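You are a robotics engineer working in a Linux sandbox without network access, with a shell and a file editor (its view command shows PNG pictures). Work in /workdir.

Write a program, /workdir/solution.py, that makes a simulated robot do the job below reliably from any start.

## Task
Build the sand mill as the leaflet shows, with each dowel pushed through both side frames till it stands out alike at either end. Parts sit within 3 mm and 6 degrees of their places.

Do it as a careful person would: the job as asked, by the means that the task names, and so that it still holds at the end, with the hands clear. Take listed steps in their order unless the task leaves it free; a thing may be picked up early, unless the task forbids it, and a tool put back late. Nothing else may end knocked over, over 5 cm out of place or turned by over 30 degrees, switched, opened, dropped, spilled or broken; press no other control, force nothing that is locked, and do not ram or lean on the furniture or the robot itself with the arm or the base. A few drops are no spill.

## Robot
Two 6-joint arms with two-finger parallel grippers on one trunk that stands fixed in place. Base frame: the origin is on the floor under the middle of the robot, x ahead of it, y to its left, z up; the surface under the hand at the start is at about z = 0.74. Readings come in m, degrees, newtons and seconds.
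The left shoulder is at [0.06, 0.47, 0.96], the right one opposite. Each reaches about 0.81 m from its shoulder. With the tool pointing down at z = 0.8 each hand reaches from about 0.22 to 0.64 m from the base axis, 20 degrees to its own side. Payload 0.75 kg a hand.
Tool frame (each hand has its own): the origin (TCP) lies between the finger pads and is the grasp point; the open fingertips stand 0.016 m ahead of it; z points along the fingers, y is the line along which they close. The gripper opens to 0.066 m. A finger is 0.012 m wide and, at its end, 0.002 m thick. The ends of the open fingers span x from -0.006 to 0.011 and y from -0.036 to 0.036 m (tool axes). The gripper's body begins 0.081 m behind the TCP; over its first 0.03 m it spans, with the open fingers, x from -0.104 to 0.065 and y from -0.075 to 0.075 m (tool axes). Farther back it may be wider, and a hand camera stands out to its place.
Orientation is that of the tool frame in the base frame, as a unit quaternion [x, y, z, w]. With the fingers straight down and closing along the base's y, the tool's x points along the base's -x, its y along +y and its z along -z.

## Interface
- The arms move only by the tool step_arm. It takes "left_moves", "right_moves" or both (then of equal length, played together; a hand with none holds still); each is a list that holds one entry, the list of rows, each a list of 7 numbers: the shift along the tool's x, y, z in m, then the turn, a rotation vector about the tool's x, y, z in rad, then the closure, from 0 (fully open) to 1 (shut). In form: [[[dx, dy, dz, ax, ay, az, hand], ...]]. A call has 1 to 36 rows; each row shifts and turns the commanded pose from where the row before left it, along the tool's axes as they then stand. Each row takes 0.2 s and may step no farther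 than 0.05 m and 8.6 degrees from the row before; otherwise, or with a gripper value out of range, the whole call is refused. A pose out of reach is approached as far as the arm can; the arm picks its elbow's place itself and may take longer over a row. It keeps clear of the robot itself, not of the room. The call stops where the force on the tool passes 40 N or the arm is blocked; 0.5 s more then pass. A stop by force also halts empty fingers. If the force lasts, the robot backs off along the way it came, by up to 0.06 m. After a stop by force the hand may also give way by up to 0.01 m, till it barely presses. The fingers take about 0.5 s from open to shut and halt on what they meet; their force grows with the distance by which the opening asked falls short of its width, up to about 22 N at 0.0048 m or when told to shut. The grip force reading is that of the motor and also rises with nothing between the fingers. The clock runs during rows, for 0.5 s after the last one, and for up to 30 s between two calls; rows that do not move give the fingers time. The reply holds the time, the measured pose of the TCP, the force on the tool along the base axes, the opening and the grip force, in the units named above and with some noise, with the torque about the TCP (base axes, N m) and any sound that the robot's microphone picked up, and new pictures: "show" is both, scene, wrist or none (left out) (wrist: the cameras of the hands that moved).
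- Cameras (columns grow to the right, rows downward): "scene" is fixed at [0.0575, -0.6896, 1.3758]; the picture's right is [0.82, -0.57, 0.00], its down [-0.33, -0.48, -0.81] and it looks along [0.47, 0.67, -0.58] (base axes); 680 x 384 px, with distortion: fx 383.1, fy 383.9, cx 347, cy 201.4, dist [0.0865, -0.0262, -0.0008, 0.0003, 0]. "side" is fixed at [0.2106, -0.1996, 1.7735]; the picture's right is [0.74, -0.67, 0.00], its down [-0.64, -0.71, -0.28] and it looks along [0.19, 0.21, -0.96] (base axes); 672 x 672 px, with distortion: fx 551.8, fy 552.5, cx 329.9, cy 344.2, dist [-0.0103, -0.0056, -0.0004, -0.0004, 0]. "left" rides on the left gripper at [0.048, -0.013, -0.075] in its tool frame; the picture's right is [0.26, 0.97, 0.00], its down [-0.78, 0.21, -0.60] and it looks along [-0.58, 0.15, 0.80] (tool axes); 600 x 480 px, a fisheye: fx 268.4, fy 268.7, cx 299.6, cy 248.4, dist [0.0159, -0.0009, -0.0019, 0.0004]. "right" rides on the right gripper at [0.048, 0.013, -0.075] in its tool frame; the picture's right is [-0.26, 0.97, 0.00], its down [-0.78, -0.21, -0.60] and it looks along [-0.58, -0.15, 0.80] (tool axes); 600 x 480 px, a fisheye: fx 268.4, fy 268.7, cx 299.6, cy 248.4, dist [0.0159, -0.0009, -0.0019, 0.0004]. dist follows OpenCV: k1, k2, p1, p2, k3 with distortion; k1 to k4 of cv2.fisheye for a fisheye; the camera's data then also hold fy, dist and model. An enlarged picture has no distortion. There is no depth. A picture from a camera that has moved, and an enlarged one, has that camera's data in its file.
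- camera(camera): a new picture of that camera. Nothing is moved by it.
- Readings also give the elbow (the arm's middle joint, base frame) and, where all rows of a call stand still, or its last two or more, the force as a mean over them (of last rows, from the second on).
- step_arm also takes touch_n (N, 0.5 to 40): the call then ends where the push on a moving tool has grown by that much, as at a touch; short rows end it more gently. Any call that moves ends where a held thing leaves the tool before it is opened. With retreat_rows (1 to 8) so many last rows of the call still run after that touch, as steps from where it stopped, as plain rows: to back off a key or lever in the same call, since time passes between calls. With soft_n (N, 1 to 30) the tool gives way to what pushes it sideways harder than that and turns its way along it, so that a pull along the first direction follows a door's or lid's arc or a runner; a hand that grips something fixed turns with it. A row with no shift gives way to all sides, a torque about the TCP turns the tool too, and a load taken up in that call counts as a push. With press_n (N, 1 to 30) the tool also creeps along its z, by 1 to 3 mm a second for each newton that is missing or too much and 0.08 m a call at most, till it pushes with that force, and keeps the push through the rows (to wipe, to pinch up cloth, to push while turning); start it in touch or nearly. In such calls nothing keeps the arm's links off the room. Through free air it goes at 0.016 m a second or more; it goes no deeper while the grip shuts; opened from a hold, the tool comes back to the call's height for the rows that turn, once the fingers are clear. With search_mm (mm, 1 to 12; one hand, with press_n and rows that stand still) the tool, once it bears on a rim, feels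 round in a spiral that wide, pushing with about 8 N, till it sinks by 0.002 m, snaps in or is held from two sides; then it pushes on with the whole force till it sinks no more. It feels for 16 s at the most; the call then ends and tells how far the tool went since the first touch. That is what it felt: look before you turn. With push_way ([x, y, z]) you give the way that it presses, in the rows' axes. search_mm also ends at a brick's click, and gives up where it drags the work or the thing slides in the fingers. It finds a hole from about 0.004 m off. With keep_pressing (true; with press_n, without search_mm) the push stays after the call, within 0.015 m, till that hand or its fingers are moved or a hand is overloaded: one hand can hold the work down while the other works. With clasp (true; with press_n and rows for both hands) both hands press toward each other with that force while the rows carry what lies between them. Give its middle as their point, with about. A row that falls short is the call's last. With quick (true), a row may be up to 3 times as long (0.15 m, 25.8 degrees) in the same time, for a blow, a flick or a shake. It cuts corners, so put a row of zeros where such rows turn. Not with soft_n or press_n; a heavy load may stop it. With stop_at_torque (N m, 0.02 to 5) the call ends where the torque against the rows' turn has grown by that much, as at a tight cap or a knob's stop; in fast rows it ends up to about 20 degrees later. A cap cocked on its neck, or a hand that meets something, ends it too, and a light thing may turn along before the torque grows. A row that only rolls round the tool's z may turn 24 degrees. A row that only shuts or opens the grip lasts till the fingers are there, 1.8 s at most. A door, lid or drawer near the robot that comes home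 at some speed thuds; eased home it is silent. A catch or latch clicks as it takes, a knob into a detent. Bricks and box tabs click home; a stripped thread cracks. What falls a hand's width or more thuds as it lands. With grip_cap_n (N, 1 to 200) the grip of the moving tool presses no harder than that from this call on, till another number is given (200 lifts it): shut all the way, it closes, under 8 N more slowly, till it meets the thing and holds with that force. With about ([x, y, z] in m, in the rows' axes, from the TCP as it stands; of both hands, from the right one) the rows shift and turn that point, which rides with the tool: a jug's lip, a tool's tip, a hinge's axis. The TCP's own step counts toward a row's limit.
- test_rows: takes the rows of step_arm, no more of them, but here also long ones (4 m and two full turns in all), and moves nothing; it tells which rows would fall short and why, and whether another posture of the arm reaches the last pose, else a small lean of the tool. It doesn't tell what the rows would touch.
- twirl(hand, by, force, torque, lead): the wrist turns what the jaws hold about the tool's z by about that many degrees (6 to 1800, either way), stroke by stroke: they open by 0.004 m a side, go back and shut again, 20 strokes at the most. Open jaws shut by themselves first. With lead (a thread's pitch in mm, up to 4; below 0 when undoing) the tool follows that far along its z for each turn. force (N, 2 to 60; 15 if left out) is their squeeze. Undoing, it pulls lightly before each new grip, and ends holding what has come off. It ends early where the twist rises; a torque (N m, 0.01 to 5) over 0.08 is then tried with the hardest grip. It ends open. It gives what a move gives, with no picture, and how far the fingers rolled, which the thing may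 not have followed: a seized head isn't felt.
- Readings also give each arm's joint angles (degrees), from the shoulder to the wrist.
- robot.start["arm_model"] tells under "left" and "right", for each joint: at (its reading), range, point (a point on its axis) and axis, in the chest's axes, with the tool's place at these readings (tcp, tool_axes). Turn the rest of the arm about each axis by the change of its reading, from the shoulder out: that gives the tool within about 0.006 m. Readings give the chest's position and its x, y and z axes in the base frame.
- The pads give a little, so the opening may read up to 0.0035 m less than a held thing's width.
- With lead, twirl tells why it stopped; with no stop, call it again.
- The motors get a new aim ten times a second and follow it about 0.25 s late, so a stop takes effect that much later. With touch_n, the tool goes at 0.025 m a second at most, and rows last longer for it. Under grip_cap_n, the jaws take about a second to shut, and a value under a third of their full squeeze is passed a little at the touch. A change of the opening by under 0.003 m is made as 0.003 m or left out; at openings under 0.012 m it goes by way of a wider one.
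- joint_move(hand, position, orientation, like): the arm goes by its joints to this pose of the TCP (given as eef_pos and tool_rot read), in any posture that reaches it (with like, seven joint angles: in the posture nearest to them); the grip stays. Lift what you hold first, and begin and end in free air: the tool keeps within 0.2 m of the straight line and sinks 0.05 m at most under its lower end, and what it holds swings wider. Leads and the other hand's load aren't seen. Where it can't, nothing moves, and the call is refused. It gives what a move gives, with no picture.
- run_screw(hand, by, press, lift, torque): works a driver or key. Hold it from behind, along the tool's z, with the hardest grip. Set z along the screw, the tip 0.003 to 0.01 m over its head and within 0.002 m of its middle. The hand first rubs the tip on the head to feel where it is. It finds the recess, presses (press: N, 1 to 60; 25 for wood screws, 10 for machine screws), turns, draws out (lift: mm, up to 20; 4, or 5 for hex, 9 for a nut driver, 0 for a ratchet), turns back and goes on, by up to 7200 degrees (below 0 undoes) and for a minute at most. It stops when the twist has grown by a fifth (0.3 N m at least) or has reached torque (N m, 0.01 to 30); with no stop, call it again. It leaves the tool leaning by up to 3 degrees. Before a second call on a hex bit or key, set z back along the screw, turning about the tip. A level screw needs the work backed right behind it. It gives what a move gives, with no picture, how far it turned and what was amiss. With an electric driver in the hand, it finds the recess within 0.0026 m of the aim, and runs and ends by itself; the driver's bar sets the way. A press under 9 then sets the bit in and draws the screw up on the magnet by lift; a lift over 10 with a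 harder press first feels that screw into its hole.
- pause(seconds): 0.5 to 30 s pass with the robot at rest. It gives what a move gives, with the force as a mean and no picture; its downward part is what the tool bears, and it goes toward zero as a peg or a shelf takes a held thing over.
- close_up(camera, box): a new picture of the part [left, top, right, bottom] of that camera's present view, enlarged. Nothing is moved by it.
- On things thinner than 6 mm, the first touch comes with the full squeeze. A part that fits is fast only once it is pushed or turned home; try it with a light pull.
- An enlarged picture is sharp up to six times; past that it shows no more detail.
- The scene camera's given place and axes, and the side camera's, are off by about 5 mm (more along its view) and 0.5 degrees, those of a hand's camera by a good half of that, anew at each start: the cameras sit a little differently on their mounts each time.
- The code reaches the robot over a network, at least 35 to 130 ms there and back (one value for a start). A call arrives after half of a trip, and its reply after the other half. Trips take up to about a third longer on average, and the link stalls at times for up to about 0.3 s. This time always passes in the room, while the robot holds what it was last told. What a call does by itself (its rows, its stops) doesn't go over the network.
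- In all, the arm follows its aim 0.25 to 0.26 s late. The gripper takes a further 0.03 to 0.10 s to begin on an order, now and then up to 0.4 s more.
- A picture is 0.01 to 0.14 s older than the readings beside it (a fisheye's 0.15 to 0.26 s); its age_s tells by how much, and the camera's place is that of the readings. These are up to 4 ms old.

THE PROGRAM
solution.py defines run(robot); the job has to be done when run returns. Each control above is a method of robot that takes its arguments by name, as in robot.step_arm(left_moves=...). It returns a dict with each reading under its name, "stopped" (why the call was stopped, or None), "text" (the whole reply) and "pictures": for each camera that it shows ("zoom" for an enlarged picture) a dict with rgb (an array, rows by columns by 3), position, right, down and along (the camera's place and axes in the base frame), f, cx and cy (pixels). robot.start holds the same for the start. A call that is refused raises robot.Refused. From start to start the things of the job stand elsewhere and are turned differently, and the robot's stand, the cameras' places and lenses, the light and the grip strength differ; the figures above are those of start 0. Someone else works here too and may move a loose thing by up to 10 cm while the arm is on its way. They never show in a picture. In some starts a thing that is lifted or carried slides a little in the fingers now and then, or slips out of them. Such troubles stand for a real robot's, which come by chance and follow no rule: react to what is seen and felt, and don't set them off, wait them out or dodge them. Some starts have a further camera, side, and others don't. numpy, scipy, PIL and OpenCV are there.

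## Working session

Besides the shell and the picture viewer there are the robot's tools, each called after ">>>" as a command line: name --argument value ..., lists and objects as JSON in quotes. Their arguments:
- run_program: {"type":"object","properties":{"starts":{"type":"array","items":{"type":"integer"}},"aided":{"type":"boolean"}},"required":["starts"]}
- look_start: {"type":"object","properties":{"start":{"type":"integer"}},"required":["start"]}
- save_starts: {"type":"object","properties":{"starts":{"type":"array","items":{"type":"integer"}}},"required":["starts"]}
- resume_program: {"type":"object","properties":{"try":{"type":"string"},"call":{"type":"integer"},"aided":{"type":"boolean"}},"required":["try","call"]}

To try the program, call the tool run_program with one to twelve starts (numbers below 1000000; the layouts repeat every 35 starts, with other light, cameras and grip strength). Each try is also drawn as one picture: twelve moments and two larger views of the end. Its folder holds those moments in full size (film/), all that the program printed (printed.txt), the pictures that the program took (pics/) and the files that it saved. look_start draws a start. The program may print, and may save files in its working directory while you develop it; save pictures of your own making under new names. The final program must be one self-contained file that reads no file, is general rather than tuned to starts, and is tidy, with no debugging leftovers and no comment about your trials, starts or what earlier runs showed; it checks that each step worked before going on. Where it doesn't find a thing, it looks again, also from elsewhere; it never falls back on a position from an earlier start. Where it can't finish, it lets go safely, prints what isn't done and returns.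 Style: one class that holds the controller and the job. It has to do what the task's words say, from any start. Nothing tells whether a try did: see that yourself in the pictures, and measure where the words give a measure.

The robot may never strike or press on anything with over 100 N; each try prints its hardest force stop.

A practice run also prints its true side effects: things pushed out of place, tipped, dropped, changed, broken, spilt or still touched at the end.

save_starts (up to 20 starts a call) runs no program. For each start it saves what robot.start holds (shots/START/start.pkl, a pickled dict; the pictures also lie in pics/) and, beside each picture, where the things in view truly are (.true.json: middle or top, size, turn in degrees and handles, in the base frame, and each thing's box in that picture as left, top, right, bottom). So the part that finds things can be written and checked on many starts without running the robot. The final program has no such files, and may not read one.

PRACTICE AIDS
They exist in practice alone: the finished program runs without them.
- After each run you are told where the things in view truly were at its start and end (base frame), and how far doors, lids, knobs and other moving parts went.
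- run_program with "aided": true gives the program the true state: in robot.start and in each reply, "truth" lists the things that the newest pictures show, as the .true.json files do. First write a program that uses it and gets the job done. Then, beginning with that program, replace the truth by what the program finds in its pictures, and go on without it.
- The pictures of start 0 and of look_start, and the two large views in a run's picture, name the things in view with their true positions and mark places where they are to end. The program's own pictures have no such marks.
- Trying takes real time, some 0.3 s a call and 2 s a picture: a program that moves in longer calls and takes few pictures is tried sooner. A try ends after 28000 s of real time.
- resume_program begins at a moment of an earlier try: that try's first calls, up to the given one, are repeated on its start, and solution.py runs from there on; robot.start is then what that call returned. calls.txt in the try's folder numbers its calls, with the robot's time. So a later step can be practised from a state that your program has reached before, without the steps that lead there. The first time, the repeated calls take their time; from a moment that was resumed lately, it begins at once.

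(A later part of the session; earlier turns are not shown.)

```bash
cd /workdir && cat src/e_core.py src/f_sight.py src/f_sight2.py
```

```text
# ---------------------------------------------------------------- the controller and the job

MODEL_ERROR = spread(0.15, 0.12)
CLEARANCE, LIFT = 22 * MM, 30 * MM
EVIDENCE = 0.6


class Setback(Exception):
    """A step didn't go as planned. The message may be followed by the name of a part that has to be looked for."""


class SandMill:
    def __init__(self, robot):
        self.robot = robot
        self.dice = np.random.default_rng(0)
        self.parent, self.local, self.block, self.kind = {}, {}, {}, {}
        self.cover = np.zeros((0, 0))
        self.q, self.opening, self.offsets = {}, {}, {}
        self.aim, self.closure, self.resting = {}, {}, {}
        self.shoulder, self.table_tone, self.lens = {}, {}, {}
        self.hold, self.grip_cap = {}, dict.fromkeys(HANDS, 200)
        self.frames, self.dowels, self.fitted = [], [], {}
        self.holder, self.first_side, self.reserved = None, 1, []
        self.table, self.unknown = ConvexHull(GROUND.reshape(-1, 3)[:, :2]).equations, 190
        start = robot.start
        for hand in HANDS:
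            picture = start["pictures"][hand]
            axes = Rotation.from_matrix(np.array([picture[k] for k in ("right", "down", "along")]).T).as_matrix()
            shoulder = np.add(start["chest position"], start["arm_model"][hand]["point"][1])
            self.shoulder[hand], self.offsets[hand], self.lens[hand] = shoulder, np.zeros(6), picture
            self.add(hand + " stand", None, pose(shoulder), spread(4, 0.4))
            self.add(hand + " arm", hand + " stand", np.eye(4), np.diag(([0.5, 0.5, 0.5, 2, 1.5, 2] * np.array(DEG)) ** 2))
            self.add(hand, hand + " arm", np.eye(4), spread(0.35, 0.1))
            self.q[hand] = self.posture(start, hand)
            mount = inv(pose(shoulder) @ forward(self.q[hand])) @ pose(picture["position"], axes)
            self.add(hand + " camera", hand, mount, spread((2.5, 2.5, 3.5), 0.35))
            self.aim[hand], self.closure[hand], self.resting[hand] = None, 0.0, self.q[hand]
        self.take(start)

    # ------------------------------------------------------------ what is known
    # Stands, arms, hands, cameras and parts form a tree of poses. Each has six numbers in the filter:
    # a small motion in its own axes or, for an arm, the errors of its six joints.

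    def add(self, name, parent, T, doubt, kind=None):
        if name not in self.block:
            self.block[name] = slice(len(self.cover), len(self.cover) + 6)
            self.cover = np.pad(self.cover, (0, 6))
        block = self.block[name]
        self.cover[block], self.cover[:, block] = 0, 0
        self.cover[block, block] = doubt
        self.parent[name], self.local[name] = parent, T
        if kind:
            self.kind[name] = kind

    def place(self, name):
        return np.eye(4) if name is None else self.place(self.parent[name]) @ self.local[name]

    def rates(self, name, seen_from=None):
        """How the pose of one thing, seen from another, changes with the numbers in the filter."""
        if name is None:
            return np.zeros((6, len(self.cover)))
        rates = adjoint(inv(self.local[name])) @ self.rates(self.parent[name])
        rates[:, self.block[name]] = jacobian(self.q[name[:-4]]) if name.endswith(" arm") else np.eye(6)
        if seen_from:
            rates -= adjoint(inv(self.place(name)) @ self.place(seen_from)) @ self.rates(seen_from)
        return rates

    def doubt(self, name, seen_from=None):
        rates = self.rates(name, seen_from)
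        return rates @ self.cover @ rates.T

    def loosen(self, name, doubt):
        self.cover[self.block[name], self.block[name]] += doubt

    def learn(self, rates, matrix, vector):
        """Takes in a measurement, given as an information matrix and vector."""
        across = self.cover @ rates.T
        gain = across @ np.linalg.inv(np.eye(len(rates)) + matrix @ rates @ across)
        self.cover = self.cover - gain @ matrix @ across.T
        self.cover = (self.cover + self.cover.T) / 2
        change = gain @ vector
        for name, block in self.block.items():
            if name.endswith(" arm"):
                self.offsets[name[:-4]] += change[block]
                self.local[name] = forward(self.q[name[:-4]] + self.offsets[name[:-4]])
            else:
                self.local[name] = self.local[name] @ exp(change[block])

    def attach(self, name, parent):
        """From now on the part moves with that parent."""
        change = np.eye(len(self.cover))
        change[self.block[name]] = self.rates(name, parent)
        self.local[name], self.parent[name] = inv(self.place(parent)) @ self.place(name), parent
        self.cover = change @ self.cover @ change.T

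    def held(self, hand):
        return next((name for name in self.kind if self.parent[name] == hand), None)

    def carried_by(self, name, carrier):
        return name is not None and (name == carrier or self.carried_by(self.parent[name], carrier))

    def posture(self, reply, hand):
        """The joint angles, made finer with the reading of the tool's pose."""
        q = np.delete(reply[hand + "_joint angles"], 2) * JOINT_SIGNS[hand] * DEG
        read = pose(reply[hand + "_eef_pos"] - self.shoulder[hand],
                    Rotation.from_quat(reply[hand + "_tool_rot"]).as_matrix())
        rates = jacobian(q)
        weighted = rates.T @ np.linalg.inv(spread(0.1, 0.04))
        return q + np.linalg.solve(weighted @ rates + np.eye(6) / (0.035 * DEG) ** 2,
                                   weighted @ log(inv(forward(q)) @ read))

    def take(self, reply):
        """Takes in the readings. What is left of an arm's error fades as the arm moves on."""
        self.reply = reply
        for hand in HANDS:
            q, block = self.posture(reply, hand), self.block[hand]
            keep = np.exp(-np.abs(q - self.q[hand]).sum() / 0.8)
            self.cover[block] *= keep
            self.cover[:, block] *= keep
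            self.loosen(hand, (1 - keep ** 2) * spread(0.35, 0.1) + spread(0.05, 0.015))
            self.local[hand] = exp(keep * log(self.local[hand]))
            self.local[hand + " arm"] = forward(q + self.offsets[hand])
            self.q[hand], self.opening[hand] = q, reply[hand + "_opening"] / MM

    def joints(self, hand, T):
        """The joint readings at which the tool truly has that pose."""
        return backward(inv(self.place(hand + " stand")) @ T @ inv(self.local[hand])) - self.offsets[hand]

    def tool(self, hand, q):
        return self.place(hand + " stand") @ forward(q + self.offsets[hand]) @ self.local[hand]

    # ------------------------------------------------------------ moving the arms

    def anchor(self, hand):
        """Sets the commanded pose anew where it isn't known, at the place where the arm is."""
        aim = aims_for(self.q[hand], 0)
        self.take(self.robot.joint_move(hand=hand, position=(aim[:3, 3] + self.shoulder[hand]).tolist(),
                                        orientation=Rotation.from_matrix(aim[:3, :3]).as_quat().tolist()))
        self.aim[hand], self.resting[hand] = aim, self.q[hand]

    def send(self, aims, **options):
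        """Plays poses for one or both hands. An arm that has none is asked to stay where it is;
        if it creeps away from there, its commanded pose must lie farther that way."""
        count = max(len(poses) for poses in aims.values())
        moves = {}
        for hand in HANDS:
            if hand not in aims and self.resting[hand] is not None:
                creep = log(inv(forward(self.resting[hand])) @ forward(self.q[hand]))
                if options or self.aim[hand] is None or norm(creep[:3]) < 0.7 * MM:
                    continue
                self.aim[hand] = self.aim[hand] @ exp(creep * 1.5 * MM / norm(creep[:3]))
                say('   creep',hand,creep[:3]/MM)
            if self.aim[hand] is None:
                self.anchor(hand)
            poses = aims[hand] if hand in aims else aims_for(self.q[hand][None], 0)
            poses = np.concatenate([self.aim[hand][None], poses, np.repeat(poses[-1:], count - len(poses), 0)])
            moves[hand + "_moves"] = [np.c_[log(inv(poses[:-1]) @ poses[1:]), [self.closure[hand]] * count].tolist()]
            self.aim[hand], self.resting[hand] = poses[-1], None if hand in aims else self.q[hand]
        self.take(self.robot.step_arm(**moves, **options))
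        if self.reply["stopped"]:
            self.aim = dict.fromkeys(HANDS)
            self.resting = dict(self.q)
            raise Setback(f"the arm stopped: {self.reply['stopped']}")

    def follow(self, hand, path, speed=1.0, free=True):
        """Runs from the present posture along a path of postures, starting and ending softly.
        Where the tool comes to rest in free air tells how far off the commanded pose is."""
        path = np.vstack([self.q[hand], path])
        lengths = pace(path, speed)
        if lengths[-1] > 30:
            path = resample(path, lengths, np.linspace(0, lengths[-1], 81))
            self.follow(hand, path[1:41], speed, free)
            return self.follow(hand, path[41:], speed, free)
        ramp = 1 + int(np.ceil(min(2.5, np.sqrt(lengths[-1]))))
        rate = np.convolve(np.ones(int(np.ceil(lengths[-1] + 1e-6))), np.ones(ramp))
        rows = resample(path, lengths, np.r_[0, np.cumsum(rate)] / rate.sum() * lengths[-1])
        way = np.clip(np.diff(rows, axis=0) * (rate.sum() / rate)[:, None] / (0.08 * DEG), -1, 1)
        self.send({hand: aims_for(rows[1:], way)[[*range(len(way)), -1]]})
        miss = log(inv(forward(path[-1])) @ forward(self.q[hand]))
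        if free and (norm(miss[:3]) > 8 * MM or norm(miss[3:]) > 3 * DEG):
            self.aim[hand] = None
            raise Setback(f"the {hand} arm fell short")
        if free:
            limit = np.repeat([2 * MM, 0.4 * DEG], 3)
            self.aim[hand] = self.aim[hand] @ exp(0.4 * np.clip(miss, -limit, limit))

    def line(self, hand, T, speed=1.0, free=True):
        path = self.joints(hand, straight(self.place(hand), T, 12))
        if not np.isfinite(path).all() or np.abs(np.diff(path, axis=0)).max() > 25 * DEG:
            raise Setback("a straight move leads out of reach")
        self.follow(hand, path[1:], speed, free)

    def trim(self, hand, T, mm=1.2, speed=0.3):
        """A short move through free air, repeated while the tool comes to rest farther off than that."""
        for _ in range(4):
            if norm((self.place(hand) - T)[:3, 3]) > mm * MM or norm(log(inv(T) @ self.place(hand))[3:]) > mm * DEG:
                self.line(hand, T, speed)

    def set_opening(self, hand, opening, rows=2):
        """Stands still with the fingers that many millimetres apart (None: as they are)."""
        if opening is not None:
            self.closure[hand] = float(np.clip(1 - opening / FULL_OPENING, 0, 1))
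        self.send({hand: np.repeat(aims_for(self.q[hand][None], 0), rows, 0)})
        self.resting[hand] = self.q[hand]

    def play(self, paths):
        """Runs one or both hands through a few poses that lie close together, one a row."""
        aims = {}
        for hand, tools in paths.items():
            q = np.vstack([self.q[hand], self.joints(hand, tools)])
            if not np.abs(np.diff(q, axis=0)).max() < 6 * DEG:
                raise Setback("a small move leads out of reach")
            aims[hand] = aims_for(q[1:], np.clip(np.diff(q, axis=0) / (0.05 * DEG), -1, 1))[[*range(len(tools)), -1]]
        self.send(aims)

    def limit_grip(self, hand, newtons):
        """Held lightly, a part can turn between the pads and follow the hole that it is pushed into."""
        if self.grip_cap[hand] == newtons:
            return
        if self.resting[OTHER[hand]] is None:
            self.set_opening(OTHER[hand], None, 1)
        self.send({hand: np.repeat(aims_for(self.q[hand][None], 0), 2, 0)}, grip_cap_n=newtons)
        self.resting[hand], self.grip_cap[hand] = self.q[hand], newtons

    def press(self, hand, force):
        """Leans on what the tool touches with that force (base axes), and eases off again."""
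        q = self.q[hand]
        lean = COMPLIANCE * (jacobian(q)[:3].T @ (force @ self.place(hand)[:3, :3]))
        share = np.array([0.2, 0.4, 0.6, 0.8, 1, 1, 1])[:, None]
        self.send({hand: aims_for(q + share * lean, np.clip(lean / (0.3 * DEG), -1, 1))})
        self.set_opening(hand, None)

    # ------------------------------------------------------------ looking

    def arm_shapes(self, hand):
        """The fingers, the palm and the links of an arm, each with its pose."""
        stand = self.place(hand + " stand")
        turns, elbow = chain(self.q[hand] + self.offsets[hand])[:2]
        return hand_shapes(hand, self.place(hand), self.opening[hand]) + [
            (LINK, stand @ pose(elbow, turns[2])), (LINK, stand @ pose(turn=turns[1]))]

    def screens(self, hand, camera, but=()):
        """All that may hide something from a hand's camera at that pose."""
        back, own = inv(camera), self.local[hand + " camera"]
        bodies = [(FINGERS[s]["solids"], inv(own) @ shift(y=s * self.opening[hand] / 2), 2 * MM) for s in (1, -1)]
        bodies += [(form["solids"], back @ T, 2 * MM) for form, T in self.arm_shapes(OTHER[hand])]
        return bodies + [(SHAPES[kind]["solids"], back @ self.place(name), 0.3 * MM)
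                         for name, kind in self.kind.items() if name not in but]

    def develop(self, hand, picture):
        tone = tones(picture["rgb"])
        if hand not in self.table_tone:
            self.table_tone[hand] = table_tone(picture, tone, self.place(hand + " camera"))
        exposure = np.float32([0, 0, 0 if picture.get("model") == "fisheye" else 0.2])
        return dict(picture, hand=hand, tone=tone - self.table_tone[hand] + exposure)

    def slip(self, name, mm, degrees):
        """The spread of a held part's motion between the pads, in its own axes."""
        change = adjoint(inv(self.local[name]) @ shift(3.5, 0, 11))
        return change @ spread(mm * np.array([1, 0.2, 1]), degrees * np.array([0.5, 1, 0.5])) @ change.T

    def jolt(self, name):
        """The spread of a part's pose after a slip or a knock."""
        if self.parent[name] in HANDS:
            return self.slip(name, 7, 10)
        if self.parent[name] is not None:
            return spread(2, 2)
        roll = np.r_[np.cross(Y, self.place(name)[2, :3]) * 0.028, Y] * 15 * DEG * (self.kind[name] in WHEELS)
        return self.upright(self.place(name), (6, 6, 0.3), (0.2, 0.2, 5)) + np.outer(roll, roll)

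    def match(self, picture, name):
        """Measures a part in a picture just taken. True if it is there, False if not, None if out of sight."""
        camera, form = picture["hand"] + " camera", SHAPES[self.kind[name]]
        guess, doubt = inv(self.place(camera)) @ self.place(name), self.doubt(name, camera) + MODEL_ERROR
        screens = self.screens(picture["hand"], self.place(camera), but=[name])
        found = self.last_fit = refit(picture, form, guess, doubt, self.jolt(name), screens)
        if found is None:
            return None
        if found["share"] < (0.3 if np.trace(doubt[:3, :3]) < (8 * MM) ** 2 else 0.55) or found["surprise"] > 25:
            return False
        if found["jolted"]:
            self.loosen(name, self.jolt(name))
        self.absorb(name, camera, found)
        return True

    def absorb(self, name, camera, found):
        """Takes a fit into the filter, blurred by what the models may be off; a large step is taken in two."""
        sight, change = np.r_[inv(found["pose"])[:3, 3] - found["middle"], 0, 0, 0], adjoint(pose(found["middle"]))
        error = change @ (spread(0.1, 0.1) + 0.003 ** 2 * np.outer(sight, sight)) @ change.T
        blur = np.linalg.inv(np.eye(6) + found["matrix"] @ error)
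        for weight in (0.03, 1):
            step = log(inv(self.place(name)) @ self.place(camera) @ found["pose"])
            if weight == 1 or norm(step[3:]) > 1.5 * DEG:
                self.learn(self.rates(name, camera), weight * blur @ found["matrix"],
                           weight * blur @ (found["vector"] + found["matrix"] @ step))

    def look(self, hand, *names, close=False, at=None):
        """Measures parts with a hand's camera, and tells for each what match does.
        Then it looks closer at each of them, or at all around one point."""
        for arm in HANDS:
            self.loosen(arm, spread(0.1, 0.03))
        whole = self.develop(hand, self.robot.camera(camera=hand)["pictures"][hand])
        seen = [self.match(whole, name) for name in names]
        found = [name for name, there in zip(names, seen) if there]
        for name in found if close else ():
            self.look_closer(hand, apply(self.place(name), SHAPES[self.kind[name]]["points"]), [name])
        if at is not None and found:
            self.look_closer(hand, at + 0.03 * np.vstack([np.eye(3), -np.eye(3)]), found)
        return seen

    def look_closer(self, hand, points, names):
        """Measures parts in an enlarged picture of these points, unless they are large enough as they are."""
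        lens, points = self.lens[hand], apply(inv(self.place(hand + " camera")), points)
        pixels = project(lens, points[in_view(lens, points)])
        if len(pixels) < 4 or np.ptp(pixels, axis=0).max() > 260:
            return
        half = max(np.ptp(pixels, axis=0).max() / 2 + 12, 60)
        middle = np.clip((pixels.min(0) + pixels.max(0)) / 2, half, np.array(lens["rgb"].shape[1::-1]) - half - 1)
        box = [int(v) for v in (*(middle - half), *(middle + half))]
        picture = self.develop(hand, self.robot.close_up(camera=hand, box=box)["pictures"]["zoom"])
        for name in names:
            self.match(picture, name)

    def insight(self, hand, tool, name):
        """How much a picture from that pose of the tool would tell about a part."""
        camera = tool @ self.local[hand + " camera"]
        seen = marks(self.lens[hand], SHAPES[self.kind[name]], inv(camera) @ self.place(name),
                     self.screens(hand, camera, but=[name]), 200)
        if seen is None:
            return 0.0
        matrix = seen["rate"].T @ seen["rate"] / max(1, len(seen["rate"]) / 40)
        return 0.5 * np.linalg.slogdet(np.eye(6) + spread(1, 1) @ np.linalg.solve(np.eye(6) + matrix @ MODEL_ERROR, matrix))[1]

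    def viewpoints(self, hand, focus, names, keep_clear=()):
        """Postures from which a hand's camera shows these parts well, the best first; with no parts, new ones from afar."""
        ranges = ((-180, 10, -180, 180), (180, 85, 180, 280)) if names else ((-180, 0, -180, 280), (180, 50, 180, 400))
        azimuth, tilt, roll, distance = self.dice.uniform(*ranges, (1500, 4)).T
        eye = self.local[hand + " camera"][:3, 3] / MM
        tools = pose(focus) @ pointing(azimuth, tilt, roll) @ shift(0.15 * distance - eye[0], -eye[1], -distance - eye[2])
        if names:
            tools[0] = self.place(hand)
        q = self.joints(hand, tools)
        cost = strain(q) + 0.3 * np.abs(np.abs(q - self.q[hand]).max(1) - (0 if names else 1.2))
        some = np.argsort(cost)[:min(300, np.isfinite(cost).sum())]
        if len(some):
            some = some[self.gaps(hand, q[some], self.obstacles(hand, more=keep_clear)) > CLEARANCE][:40]
        gain = [sum(self.insight(hand, tools[k], name) for name in names) for k in some]
        return q[some[np.argsort(cost[some] - gain)]]

    # ------------------------------------------------------------ searching

    def upright(self, T, mm, degrees):
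        """A spread that is given in the room's axes, in those of a thing at that pose."""
        change = adjoint(pose(turn=T[:3, :3].T))
        return change @ spread(mm, degrees) @ change.T

    def snap(self, hand):
        """A picture, kept together with the readings that go with it."""
        picture = self.develop(hand, self.robot.camera(camera=hand)["pictures"][hand])
        return dict(picture, reply=self.reply, eye=self.place(hand + " camera"))

    def revisit(self, views):
        """Goes through earlier pictures, with the arms thought back to where they were."""
        present = self.reply
        for view in views:
            self.take(view["reply"])
            view["eye"] = self.place(view["hand"] + " camera")
            view["tilt"] = np.sqrt(np.trace(self.doubt(view["hand"] + " camera")[3:, 3:]) / 2) / DEG + 0.5
            yield view
        self.take(present)

    def verify(self, views, kind, poses, beside, loose):
        """Fits a part's edges near each of these poses. For the best pose: the evidence, the pose, and each view's fit."""
        def fit_in(view, T):
            back, tilt, far = inv(view["eye"]), view["tilt"] + 2 * loose, 15 if kind == "leaflet" else 3
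            screens = view["screens"] + [(form["solids"], back @ place, 0.3 * MM) for form, place in beside]
            return fit(view, SHAPES[kind], back @ T, self.upright(T, np.add((far, far, 2), 2 * tilt), (tilt, tilt, 5)), screens)

        tried = [(T, [fit_in(view, T) for view in views]) for T in poses]
        evidence = [sum(map(support, fits)) for _, fits in tried]
        return max(evidence), *tried[np.argmax(evidence)]

    def seek(self, views, kind, loose=False):
        """Searches pictures for a thing, or for a holder with its load: as it is laid out or, if loose, lying any way.
        Gives the evidence, the pose, and what verify says of each part."""
        members, best = LOADS.get(kind, [(kind, VARIANTS.get(kind, np.eye(4)[None]))]), (0, None, None)
        for rest, turn, materials in RESTING[kind][:None if loose else 1]:
            for view in self.revisit(views):
                view["screens"] = self.screens(view["hand"], view["eye"])
                alike = [(SHAPES[other]["solids"], inv(view["eye"]) @ self.place(name), 3 * MM)
                         for name, other in self.kind.items() if {*RESTING[other][0][2]} & {*materials}]
                colour, taken = suits(view, materials) - 0.4, covered(view, view["screens"])
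                view["colour"] = np.where(covered(view, alike) | off_table(view, self.table), 0,
                                          np.where(taken, colour.clip(0), colour))
                view["table"] = np.where(taken, 0, 0.4 * (suits(view, [TABLE]) - 0.6))
            shapes = [(SHAPES[part], rest @ poses[0]) for part, poses in LOADS.get(kind, ())] + [(SHAPES[kind], rest)]
            for merit, T in sightings(views, shapes, turn, self.table, self.obstacles(), self.dice):
                placed = [(form, T @ local) for form, local in shapes]
                checks = [self.verify(views, part, T @ rest @ poses, placed[:k] + placed[k + 1:], loose)
                          for k, (part, poses) in enumerate(members)]
                evidence = merit * sum(max(check[0], 0) for check in checks)
                say('   sighting',kind,'%.1f m%.2f'%(evidence,merit),mmdeg(T)[[0,1,5]],turn)
                if evidence > best[0]:
                    best = (evidence, T @ rest, checks)
        return best

    def adopt(self, views, kind, T, checks, loose=False):
        """Takes what seek has found into the filter."""
        name, tilt = self.missing(kind)[0], 0.15 + 3 * (loose or kind in VARIANTS)
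        T = T if kind in LOADS else checks[0][1]
        doubt = self.upright(T, (40, 40, 2.5 * tilt), (tilt, tilt, 20)) + spread(0, (0, 10 * (kind in WHEELS), 0))
        self.add(name, None, T, doubt, kind)
        for (part, _), (evidence, place, fits) in zip(LOADS.get(kind, [(kind, None)]), checks):
            member = name
            if kind in LOADS:
                if evidence < 1 or not self.missing(part):
                    continue
                member = self.missing(part)[0]
                self.add(member, name, inv(T) @ place, spread((0.7, 1.5, 0.5), 0.6), part)
            order = np.argsort([-support(found) for found in fits])
            for k, view in enumerate(self.revisit([views[k] for k in order])):
                if k:
                    self.match(view, member)
                else:
                    self.absorb(member, view["hand"] + " camera", fits[order[0]])
            self.attach(member, None)
            say('FOUND',member,mmdeg(self.place(member)),round(evidence,1))

    def missing(self, *kinds):
        return [name for kind in kinds for name in NAMES.get(kind, [kind]) if name not in self.kind]

    def overview(self, hand, x, y, tilt, distance):
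        tool = shift(x, y * SIDE[hand], TABLE_TOP / MM) @ pointing(0, tilt, 180) @ shift(z=-distance)
        self.go(OTHER[hand], self.parked(OTHER[hand]))
        self.go(hand, self.joints(hand, tool))

    def survey(self):
        """Looks over the table, and again from other places while something is missing.
        The base comes first: its pictures tell how the cameras really point."""
        views, loose = [], bool(self.kind)
        for attempt in range(3):
            for hand in HANDS:
                for x, y, tilt, distance in OVERVIEWS:
                    if attempt:
                        self.watch(hand, np.array([x * MM, y * MM * SIDE[hand], TABLE_TOP]), [])
                    else:
                        self.overview(hand, x, y, tilt, distance)
                    views.append(self.snap(hand))
            if self.missing("base"):
                (evidence, *found), view = max(((self.seek([view], "base"), view) for view in views), key=lambda v: v[0][0])
                if evidence < EVIDENCE:
                    continue
                self.adopt([view], "base", *found)
            for view in self.revisit(sorted(views, key=lambda view: norm((view["eye"] - self.place("base"))[:3, 3]))):
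                self.match(view, "base")
            bare = sum(bare_table(view, view["eye"]) for view in self.revisit(views))
            self.table = ConvexHull(GROUND[bare > 0][:, :2]).equations
            say('TABLE',GROUND[bare>0].min(0),GROUND[bare>0].max(0))
            for kind in RESTING:
                while self.missing(kind):
                    evidence, *found = self.seek(views[-16:], kind, loose)
                    if evidence < EVIDENCE:
                        break
                    self.adopt(views[-16:], kind, *found, loose)
            if not self.missing("leaflet", *HOLDS):
                break
            loose = True
        if self.missing(*HOLDS):
            raise Setback(f"the {self.missing(*HOLDS)[0]} can't be found")
        self.unknown = 0

    def find(self, name):
        """Looks for a part that isn't where it was thought to be: around that place first, then everywhere."""
        kind, last, views = self.kind[name], self.place(name), []
        if name not in self.fitted:
            del self.kind[name]
        focus = np.r_[last[:2, 3], TABLE_TOP]
        free = sorted((hand for hand in HANDS if not self.held(hand)), key=lambda hand: -SIDE[hand] * focus[1])
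        for hand in (free * 2)[:1] * 2 + free * 2:
            if not len(self.viewpoints(hand, focus, [])):
                continue
            self.watch(hand, focus, [])
            views.append(self.snap(hand))
            evidence, *found = self.seek(views, kind, True) if len(views) % 2 == 0 else (0,)
            if evidence > 2 * EVIDENCE:
                self.fitted.pop(name, None)
                self.kind.pop(name, None)
                self.adopt(views, kind, *found, True)
                break
        if name not in self.kind:
            self.survey()
        if name == "base":
            self.orient_base(last)

    def orient_base(self, like):
        """The base is the same both ways round: its axes are named so that they suit that pose."""
        if (inv(like) @ self.place("base"))[0, 0] < 0:
            change = np.eye(len(self.cover))
            change[self.block["base"], self.block["base"]] = adjoint(about(2, 180))
            self.local["base"], self.cover = self.local["base"] @ about(2, 180), change @ self.cover @ change.T

    def review(self):
        """Sees from above whether the base and the parts that stand about are still where they were."""
        names = ["base", *self.standing()]
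        seen = []
        for hand in HANDS:
            self.overview(hand, *OVERVIEWS[0])
            seen.append(self.look(hand, *names))
        for name, results in zip(names, zip(*seen)):
            if False in results and True not in results:
                self.find(name)

    def standing(self):
        return [name for name in ("tray", "hopper", "sieve", *WHEELS) if name in self.kind and self.parent[name] is None]
```

```bash
cd /workdir && cat src/g_plan.py src/h_handle.py src/h_site.py
```

```text
    # ------------------------------------------------------------ finding room

    def things(self, but=(), held_by=None):
        """The shapes of all that stands on the table, and of what that hand holds."""
        return [(SHAPES[kind], self.place(name)) for name, kind in self.kind.items()
                if name not in but and (self.parent[name] not in HANDS or self.parent[name] == held_by)]

    def obstacles(self, hand=None, but=(), more=()):
        """Boxes around the furniture and the things, and, for a hand, around the other arm and its load.
        Before the table has been looked over, all is taken to be filled up to a height."""
        shapes = [(FURNITURE, np.eye(4)), *more, *self.things(but, OTHER.get(hand))]
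        if hand:
            shapes += [(UNKNOWN, shift(z=self.unknown)), *self.arm_shapes(OTHER[hand])]
        return boxes_of(shapes)

    def gaps(self, hand, q, boxes, opening=None):
        """For each posture, how near the arm comes to the boxes: as it is now, or empty and opened so far."""
        balls, load = hand_balls(hand, self.opening[hand] if opening is None else opening), self.held(hand)
        if load and opening is None:
            points = apply(self.local[load], SHAPES[self.kind[load]]["points"])
            balls = np.vstack([balls, np.c_[points, np.zeros(len(points))]])
        _, elbow, wrist, T = chain(q + self.offsets[hand])
        forearm = elbow[..., None, :] + np.linspace(0, 0.85, 6)[:, None] * (wrist - elbow)[..., None, :]
        points = apply(self.place(hand + " stand"), np.concatenate([apply(T, balls[:, :3]), forearm], -2))
        return (box_gaps(points, boxes) - np.r_[balls[:, 3], [0.04] * 6]).min(-1)

    def route(self, hand, goal):
        """Postures to go by, so that the arm keeps its distance all the way; None if none are found."""
        boxes, ends = self.obstacles(hand), np.array([self.q[hand], goal])
        tools, room = self.tool(hand, ends), self.gaps(hand, ends, boxes)
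        near = [shift(z=up) @ tools @ shift(z=-back) for up, back in ((40, 0), (90, 0), (150, 0), (0, 50), (50, 70))]
        mixed = ends[0] + self.dice.choice([0, 0.5, 1], (60, 1)) * (ends[1] - ends[0])
        mixed[:, 1] -= self.dice.uniform(5, 50, 60) * DEG
        mixed[15:] += self.dice.normal(0, 1, (45, 6)) * [20, 5, 15, 15, 15, 30] * DEG
        nodes = np.vstack([self.joints(hand, np.concatenate(near)), mixed, self.parked(hand)])
        nodes = nodes[np.isfinite(strain(nodes))]
        nodes = np.vstack([ends, nodes[self.gaps(hand, nodes, boxes) > min(CLEARANCE, room.min() + 8 * MM)]])
        costs = (np.abs(nodes - nodes[:, None]) * [3, 3, 2, 1, 1, 1]).max(-1) + 0.5
        checked = set()
        for _ in range(300):
            lengths, before = dijkstra(costs, indices=1, return_predecessors=True)
            if np.isinf(lengths[0]):
                break
            stops = [0]
            while stops[-1] != 1:
                stops.append(before[stops[-1]])
            for a, b in zip(stops, stops[1:]):
                if (a, b) not in checked:
                    path = between(nodes[a], nodes[b], int(costs[a, b] * 12))
                    apart = norm((self.tool(hand, path)[:, None] - tools)[..., :3, :] @ [0.05, 0.05, 0.05, 1])
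                    if (self.gaps(hand, path, boxes) < (room - 2 * MM + 0.15 * apart).min(1).clip(max=CLEARANCE)).any():
                        costs[a, b] = costs[b, a] = np.inf
                        break
                    checked.add((a, b))
            else:
                return nodes[stops[1:]]
        return None

    def parked(self, hand):
        return np.array([15 * SIDE[hand], -45, 115, 0, 75, 0]) * DEG

    def efforts(self, hand, tools, widths, extra, boxes, away):
        """The cost of working at each tool pose: with open fingers from behind, and laden along `away`."""
        backs = tools @ shift(z=-np.array([0, 20, 60]).reshape((3,) + (1,) * (tools.ndim - 2)))
        q = self.joints(hand, np.concatenate([backs, (pose(backing(tools, away)) @ tools)[None]]))
        cost = strain(q).mean(0) + extra + 0.6 * (1 + tools[..., 2, 2])
        cost[~(np.abs(q - q[0]).max((0, -1)) < 40 * DEG) | (backs[2, ..., 2, 3] < TABLE_TOP + 0.02)] = np.inf
        cost[cost > np.sort(cost, None)[:1500][-1]] = np.inf
        widths = np.broadcast_to(widths, cost.shape)
        for width in np.unique(widths[np.isfinite(cost)]):
            some = np.isfinite(cost) & (widths == width)
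            gap = self.gaps(hand, q[:, some], boxes, min(width + SLACK, FULL_OPENING)).min(0)
            cost[some] += np.where(gap > 0.5 * MM, 2 * np.maximum(1 - gap / (6 * MM), 0) ** 2, np.inf)
        return cost

    def worth(self, name, targets, away, hands=HANDS, extra=0):
        """For each hand and hold, the cost of putting the part at the best of these targets."""
        kind = self.kind[name]
        holds, boxes = HOLDS[kind], self.obstacles(but=[name])
        tools = targets[:, None, None] @ symmetries(kind)[:, None] @ holds["tool"]
        extra = np.reshape(extra, (-1, 1, 1)) + holds["cost"]
        return {hand: self.efforts(hand, tools, holds["width"], extra + (0 if hand in hands else np.inf), boxes, away)
                .min((0, 1)) for hand in HANDS}

    def passes(self, kind, giver, tool, width, value):
        """The cost of each hold (symmetry by hold) for the hand that takes over from one at that tool pose."""
        holds, boxes = HOLDS[kind], boxes_of(hand_shapes(giver, tool, width + SLACK))
        tools = symmetries(kind, 15)[:, None] @ holds["tool"]
        cost = np.zeros(tools.shape[:2]) + value + holds["cost"]
        for j in np.flatnonzero(np.isfinite(value)):
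            balls = hand_balls(OTHER[giver], min(holds["width"][j] + SLACK, FULL_OPENING))
            gap = (box_gaps(apply(tools[:, j], balls[:, :3]), boxes) - balls[:, 3]).min(-1)
            cost[:, j] += np.where(gap > 12 * MM, 4 + 2 * np.maximum(1 - gap / 0.05, 0), np.inf)
        return cost

    def with_passes(self, kind, value, rounds):
        """The worth of each hold if the part may be passed from hand to hand first."""
        holds = HOLDS[kind]
        for _ in range(rounds):
            value = {hand: np.minimum(value[hand], [self.passes(kind, hand, tool, width, value[OTHER[hand]]).min()
                                                    for tool, width in zip(holds["tool"], holds["width"])])
                     for hand in HANDS}
        return value

    def best_grasp(self, name, value, hands):
        """The cost, the hand, the hold and the tool's pose (in the part's axes), and how far that is askew."""
        kind = self.kind[name]
        holds, boxes = HOLDS[kind], self.obstacles()
        best = (np.inf, None, None, None, None)
        for skew in range(0, 37, 6):
            if best[0] < skew / 3 + min(value[hand].min() for hand in hands):
                break
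            reaches = holds["width"] / 2 * np.sin(skew * DEG) < 16.5 - holds["pad"][:, 2] / MM
            penalty = np.where(reaches, skew / 3, np.inf)
            askew = pose(holds["pad"]) @ about(0, sorted({skew, -skew}))[:, None] @ pose(-holds["pad"])
            grasps = (symmetries(kind)[:, None] @ holds["tool"])[:, None] @ askew
            for hand in hands:
                cost = self.efforts(hand, self.place(name) @ grasps, holds["width"], value[hand] + penalty, boxes, LIFT * Z)
                i, k, j = np.unravel_index(cost.argmin(), cost.shape)
                if cost[i, k, j] < best[0]:
                    best = (cost[i, k, j], hand, j, grasps[i, k, j], askew[k, j])
        return best

    # ------------------------------------------------------------ handling parts

    def go(self, hand, goal, make_way=True):
        """Moves an arm through free air to a posture. The other arm steps aside if it has to."""
        if np.allclose(goal, self.q[hand], atol=0.7 * DEG):
            return
        stops = self.route(hand, goal)
        if stops is None and make_way:
            self.go(OTHER[hand], self.parked(OTHER[hand]), False)
            stops = self.route(hand, goal)
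        if stops is None:
            raise Setback(f"the {hand} arm finds no way")
        for stop in stops:
            path = between(self.q[hand], stop, 16)
            narrow = self.gaps(hand, path, self.obstacles(hand)).min() < 0.7 * CLEARANCE
            self.follow(hand, path[1:], 0.5 if narrow else 1)

    def clear_for(self, hand, tools, opening):
        """Parks the other arm if it is near these poses of the tool."""
        other = OTHER[hand]
        if self.gaps(hand, self.joints(hand, tools), boxes_of(self.arm_shapes(other)), opening).min() < 1.5 * CLEARANCE:
            self.go(other, self.parked(other))

    def watch(self, hand, focus, names, keep_clear=()):
        """Brings a hand to where it sees these parts well."""
        if self.closure[hand] and not self.held(hand):
            self.set_opening(hand, FULL_OPENING)
        for q in self.viewpoints(hand, focus, names, keep_clear)[:4]:
            if self.route(hand, q) is not None:
                return self.go(hand, q)
        raise Setback(f"the {hand} hand finds no view")

    def grip(self, hand, name, hold, grasp, askew=np.eye(4)):
        """Goes to a part, looking at it on the way in, and shuts the fingers on it."""
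        width = HOLDS[self.kind[name]]["width"][hold]
        opening = min(width + SLACK, FULL_OPENING)
        back = self.joints(hand, self.place(name) @ grasp @ shift(z=-60))
        wide = self.gaps(hand, back, self.obstacles(hand), FULL_OPENING) > 8 * MM
        self.set_opening(hand, FULL_OPENING if wide else opening)
        self.go(hand, back, self.parent[name] not in HANDS)
        if not self.look(hand, name, close=True)[0]:
            raise Setback(f"the {name} isn't where it was", name)
        self.set_opening(hand, opening)
        self.line(hand, self.place(name) @ grasp @ shift(z=-20), 0.5)
        if self.look(hand, name)[0] is False:
            raise Setback(f"the {name} isn't where it was", name)
        self.trim(hand, self.place(name) @ grasp, 1.5)
        self.set_opening(hand, 0, 4)
        if not width - 5 < self.opening[hand] < width + 3:
            raise Setback(f"the fingers missed the {name}", name)
        self.attach(name, hand)
        self.hold[hand] = hold
        square = grasp @ inv(askew)
        self.local[name] = exp(log(self.local[name] @ square) * [1, 0, 1, 0, 1, 0]) @ inv(square)
        self.loosen(name, spread(1, 1.5))

    def check_hold(self, hand, mm=1.0, degrees=1.5):
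        """Measures anew how the part lies in the fingers."""
        name = self.held(hand)
        self.loosen(name, self.slip(name, mm, degrees))
        if self.look(hand, name)[0] is False:
            raise Setback(f"the {name} has slipped", name)

    def pick(self, hand, name, hold, grasp, askew):
        self.clear_for(hand, self.place(name) @ grasp @ shift(z=[0, -60]), FULL_OPENING)
        self.grip(hand, name, hold, grasp, askew)
        height = self.place(name)[2, 3] + LIFT
        for _ in range(2):
            if self.place(name)[2, 3] < height - 7 * MM:
                self.line(hand, pose((height - self.place(name)[2, 3]) * Z) @ self.place(hand), 0.2, False)
                self.check_hold(hand, 2, 3)

    def let_go(self, hand, parent, back=50, steady=None):
        """Opens the fingers and draws them back. Loose between them, a part is first steadied at that pose."""
        name, width = self.held(hand), self.opening[hand] + 1
        tool = None if steady is None else self.bring(hand, steady)
        self.attach(name, parent)
        if steady is not None:
            self.set_opening(hand, width + 3.5)
            self.trim(hand, pose(2 * MM * Z) @ tool, 1.0, 0.1)
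            self.local[name] = inv(self.place(parent)) @ steady
        self.set_opening(hand, width + SLACK, 3)
        self.line(hand, self.place(hand) @ shift(z=-back), 0.4)
        self.loosen(name, spread(0.7, 1))

    def hand_over(self, giver, value):
        """Passes a part to the other hand, in the air before the robot."""
        name, taker = self.held(giver), OTHER[giver]
        holds = HOLDS[self.kind[name]]
        cost = self.passes(self.kind[name], giver, inv(self.local[name]), self.opening[giver] + 1, value[taker])
        best = np.argsort(cost, None)[:min(24, np.isfinite(cost).sum())]
        turns, takes = np.unravel_index(best, cost.shape)
        grasps = symmetries(self.kind[name], 15)[turns] @ holds["tool"][takes]
        places = pose(self.dice.uniform((0.3, -0.08, 0.98), (0.45, 0.08, 1.1), (1500, 3)),
                      Rotation.random(1500, self.dice).as_matrix())
        giving = self.joints(giver, places @ inv(self.local[name]) @ shift(z=[[0], [-50]]))
        places, giving = (v[..., np.isfinite(strain(giving)).all(0), :, :] for v in (places, giving[..., None]))
        giving = giving[..., 0]
        taking = self.joints(taker, places[:, None] @ grasps @ shift(z=[[[0]], [[-60]]]))
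        total = (strain(giving).mean(0) + 0.3 * np.abs(giving[0] - self.q[giver]).max(1))[:, None] + strain(taking).mean(0)
        total += cost.ravel()[best] + 0.2 * np.nan_to_num(np.abs(taking[0] - self.parked(taker)).max(-1))
        total += np.where(np.abs(taking[0] - taking[1]).max(-1) < 30 * DEG, 0, np.inf)
        for k, g in zip(*np.unravel_index(np.argsort(total, None)[:min(40, np.isfinite(total).sum())], total.shape)):
            if (self.gaps(giver, giving[:, k], self.obstacles(but=[name])).min() > CLEARANCE
                    and self.gaps(taker, taking[:, k, g], self.obstacles(but=[name]), FULL_OPENING).min() > CLEARANCE):
                break
        else:
            raise Setback(f"the {name} can't be passed on")
        self.clear_for(giver, self.tool(giver, giving[:, k]), None)
        self.go(giver, giving[0, k])
        self.check_hold(giver)
        self.grip(taker, name, takes[g], grasps[g])
        self.set_opening(giver, self.opening[giver] + SLACK + 1, 3)
        self.line(giver, self.place(giver) @ shift(z=-50), 0.4)
        self.check_hold(taker, 2, 4)

    def fetch(self, name, value):
        """Gets a part into a hand in one of the holds that are worth most. Gives the hand."""
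        kind, free = self.kind[name], [hand for hand in HANDS if self.held(hand) in (None, name)]
        ahead = self.with_passes(kind, value, 2 * (len(free) - 1))
        if self.parent[name] not in HANDS:
            cost, hand, *grasp = self.best_grasp(name, ahead, free)
            if np.isinf(cost):
                raise Setback(f"the {name} is out of reach", name)
            self.pick(hand, name, *grasp)
        for rounds in (1, 0) if len(free) == 2 else ():
            hand = self.parent[name]
            if self.hold[hand] is None or value[hand][self.hold[hand]] > ahead[hand][self.hold[hand]]:
                ahead = self.with_passes(kind, value, rounds)
                self.hand_over(hand, ahead)
        return self.parent[name]

    def move(self, name, spots, costs=0):
        """Sets a part down on the table, at the handiest of these poses."""
        hand = self.fetch(name, self.worth(name, spots, LIFT * Z, extra=costs))
        goals = spots[:, None] @ symmetries(self.kind[name])
        cost = self.efforts(hand, self.bring(hand, goals), self.opening[hand] + 1, np.reshape(costs, (-1, 1)),
                            self.obstacles(but=[name]), LIFT * Z)
        if np.isinf(cost.min()):
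            self.hold[hand] = None
            raise Setback(f"there is no room to set the {name} down")
        goal = goals[np.unravel_index(cost.argmin(), cost.shape)]
        tools = self.bring(hand, shift(z=[0, 35]) @ goal)
        self.clear_for(hand, tools, None)
        self.go(hand, self.joints(hand, tools[1]))
        self.check_hold(hand)
        self.line(hand, self.bring(hand, shift(z=7) @ goal), 0.3)
        self.line(hand, self.bring(hand, shift(z=-1) @ goal), 0.1, False)
        self.let_go(hand, None)
        self.loosen(name, self.jolt(name) / 4)
        if self.look(hand, name, close=True)[0] is False:
            raise Setback(f"the {name} didn't stay where it was put", name)

    def put_aside(self, name, taker=None):
        """Sets a part down in a free place that the work doesn't need; for a taker, where that hand can pick it up."""
        kind = self.kind[name]
        rest, turn, _ = RESTING[kind][1 if kind in ("frame", "deck", "dowel") else 0]
        x, y, turns = np.meshgrid(np.arange(240, 640, 25), np.arange(-500, 501, 25), np.arange(0, 2 * turn + 1, 30)[:-1 if turn else 1])
        spots = shift(x.ravel(), y.ravel(), TABLE_TOP / MM) @ about(2, turns.ravel()) @ rest
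        points = apply(spots, SHAPES[kind]["points"])
        gap = box_gaps(points, boxes_of(self.things([name]) + self.reserved)).min(1)
        costs = 3 * np.maximum(1 - gap / 0.07, 0) ** 2 + 2 * norm(spots[:, :2, 3] - self.place(name)[:2, 3])
        costs[(gap < 0.02) | ~within(self.table, points, 0.04).all(1)] = np.inf
        tools = spots[:, None] @ symmetries(kind, 30) @ HOLDS[kind]["tool"][0]
        costs += np.min([strain(self.joints(hand, tools)) - 2 * tools[..., 2, 2] + 2 for hand in ([taker] if taker else HANDS)], (0, 2))
        some = np.argsort(costs)[:min(600, np.isfinite(costs).sum()):6]
        if taker:
            costs[some] += self.efforts(taker, tools[some], HOLDS[kind]["width"][0], 0, self.obstacles(but=[name]), LIFT * Z).min(1)
        self.move(name, spots[some], costs[some])

    # ------------------------------------------------------------ the building site

    def site_cost(self, site, holder, boxes, limit):
        """How hard the dowels are to put in with the base at that pose, and the room that the hands need for it."""
        total, room = 0, []
        for hole, (x, z) in HOLES.items():
            place, options = site @ shift(x, 0, z), []
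            for hand in [OTHER[holder]] if "axle" in hole else HANDS:
                tools = place @ symmetries("dowel", 15) @ HOLDS["dowel"]["tool"][0]
                cost = self.efforts(hand, tools, 10, 0, boxes, 0.11 * site[:3, 1])
                options.append((np.sort(cost)[:2].mean(), tools[cost.argmin()], hand))
            cost, tool, hand = min(options, key=lambda option: option[0])
            for back in (0, 0.04, 0.08, 0.11):
                room += hand_shapes(hand, pose(backing(tool, back * site[:3, 1])) @ tool, 24)
            if "axle" in hole:
                tools = place @ symmetries("red") @ HOLDS["red"]["tool"][0]
                cost += np.sort(self.efforts(holder, tools, 38, 0, boxes, 0.1 * Z))[:2].mean()
            total += cost
            if total > limit:
                break
        return total, room

    def choose_site(self):
        """The pose for the base at which both hands can work well, with the least to be moved out of the way."""
        x, y, turn = np.meshgrid(np.arange(280, 481, 15), np.arange(-180, 181, 15), np.arange(0, 360, 15))
        sites = np.concatenate([self.place("base") @ about(2, [0, 180]),
                                shift(x.ravel(), y.ravel(), self.place("base")[2, 3] / MM) @ about(2, turn.ravel())])
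        fixed = self.things(["base", *self.standing()])
        rim = apply(sites, np.array([(x, y, -12) for x in range(-100, 101, 25) for y in (-55, 0, 55)]) * MM)
        gap = box_gaps(rim, boxes_of(fixed)).min(1)
        extra = 3 + 3 * np.maximum(1 - gap / 0.06, 0) ** 2
        extra[:2] -= 3
        extra[2:][((gap < 0.015) | ~within(self.table, rim, 0.005).all(1))[2:]] = np.inf
        for name in self.standing():
            extra += 1.5 * (box_gaps(rim, boxes_of([(SHAPES[name], self.place(name))])).min(1) < 0.04)
        sites, extra = sites[np.isfinite(extra)], extra[np.isfinite(extra)]

        def ease(hand, hole, tools):
            tools = (sites @ shift(HOLES[hole][0], 0, HOLES[hole][1]))[:, None] @ tools
            return (strain(self.joints(hand, tools)) + 0.6 * (1 + tools[..., 2, 2])).min(1)

        ends = (about(2, [[0], [180]]) @ about(1, range(-45, 46, 15)) @ HOLDS["dowel"]["tool"][0]).reshape(-1, 4, 4)
        tops = (about(2, [[0], [180]]) @ about(1, range(-20, 21, 20)) @ HOLDS["red"]["tool"][0]).reshape(-1, 4, 4)
        bounds = np.array([extra + sum(ease(holder, hole, tops) + ease(OTHER[holder], hole, ends) for hole in ("low axle", "high axle"))
                           for holder in HANDS])
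        best, tried = (np.inf, None, None, None), 0
        for h, k in zip(*np.unravel_index(np.argsort(bounds, None), bounds.shape)):
            if bounds[h, k] + 0.7 > best[0] or (tried > 300 and np.isfinite(best[0])):
                break
            mill = [(SHAPES["base"], sites[k]), *((SHAPES["frame"], sites[k] @ shift(y=y)) for y in (-25, 25))]
            poses, sizes = boxes_of([(SHAPES[self.kind[name]], self.place(name)) for name in self.kind
                                     if name not in ("base", *self.standing(), *NAMES["frame"])] + [(FURNITURE, np.eye(4))])
            boxes = tuple(map(np.concatenate, zip((poses, sizes + 8 * MM * (sizes > 0)), boxes_of(mill))))
            cost, room = self.site_cost(sites[k], HANDS[h], boxes, best[0] - extra[k])
            tried += 1
            if cost + extra[k] < best[0]:
                best = (cost + extra[k], sites[k], HANDS[h], room)
        say('SITE',round(best[0],1),best[1] is not None and mmdeg(best[1])[[0,1,5]],best[2],'tried',tried,'of',np.isfinite(bounds).sum())
        if best[1] is None:
            raise Setback("there is no room to build the mill")
        _, site, self.holder, room = best
        self.reserved = [*room, (SITE, site)]
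        return site

    def clear_site(self):
        """Moves the parts aside that stand where the mill or the hands will be."""
        for name in self.standing():
            if box_gaps(apply(self.place(name), SHAPES[name]["points"]), boxes_of(self.reserved)).min() < 0.01:
                self.put_aside(name, self.holder if name in WHEELS else None)

    def place_base(self):
        for _ in range(4):
            site = self.choose_site()
            self.orient_base(site)
            self.clear_site()
            if np.allclose(site, self.place("base"), atol=0.01):
                return
            self.review()
            self.clear_site()
            self.move("base", site[None])
        raise Setback("the base doesn't come to a good place")
```

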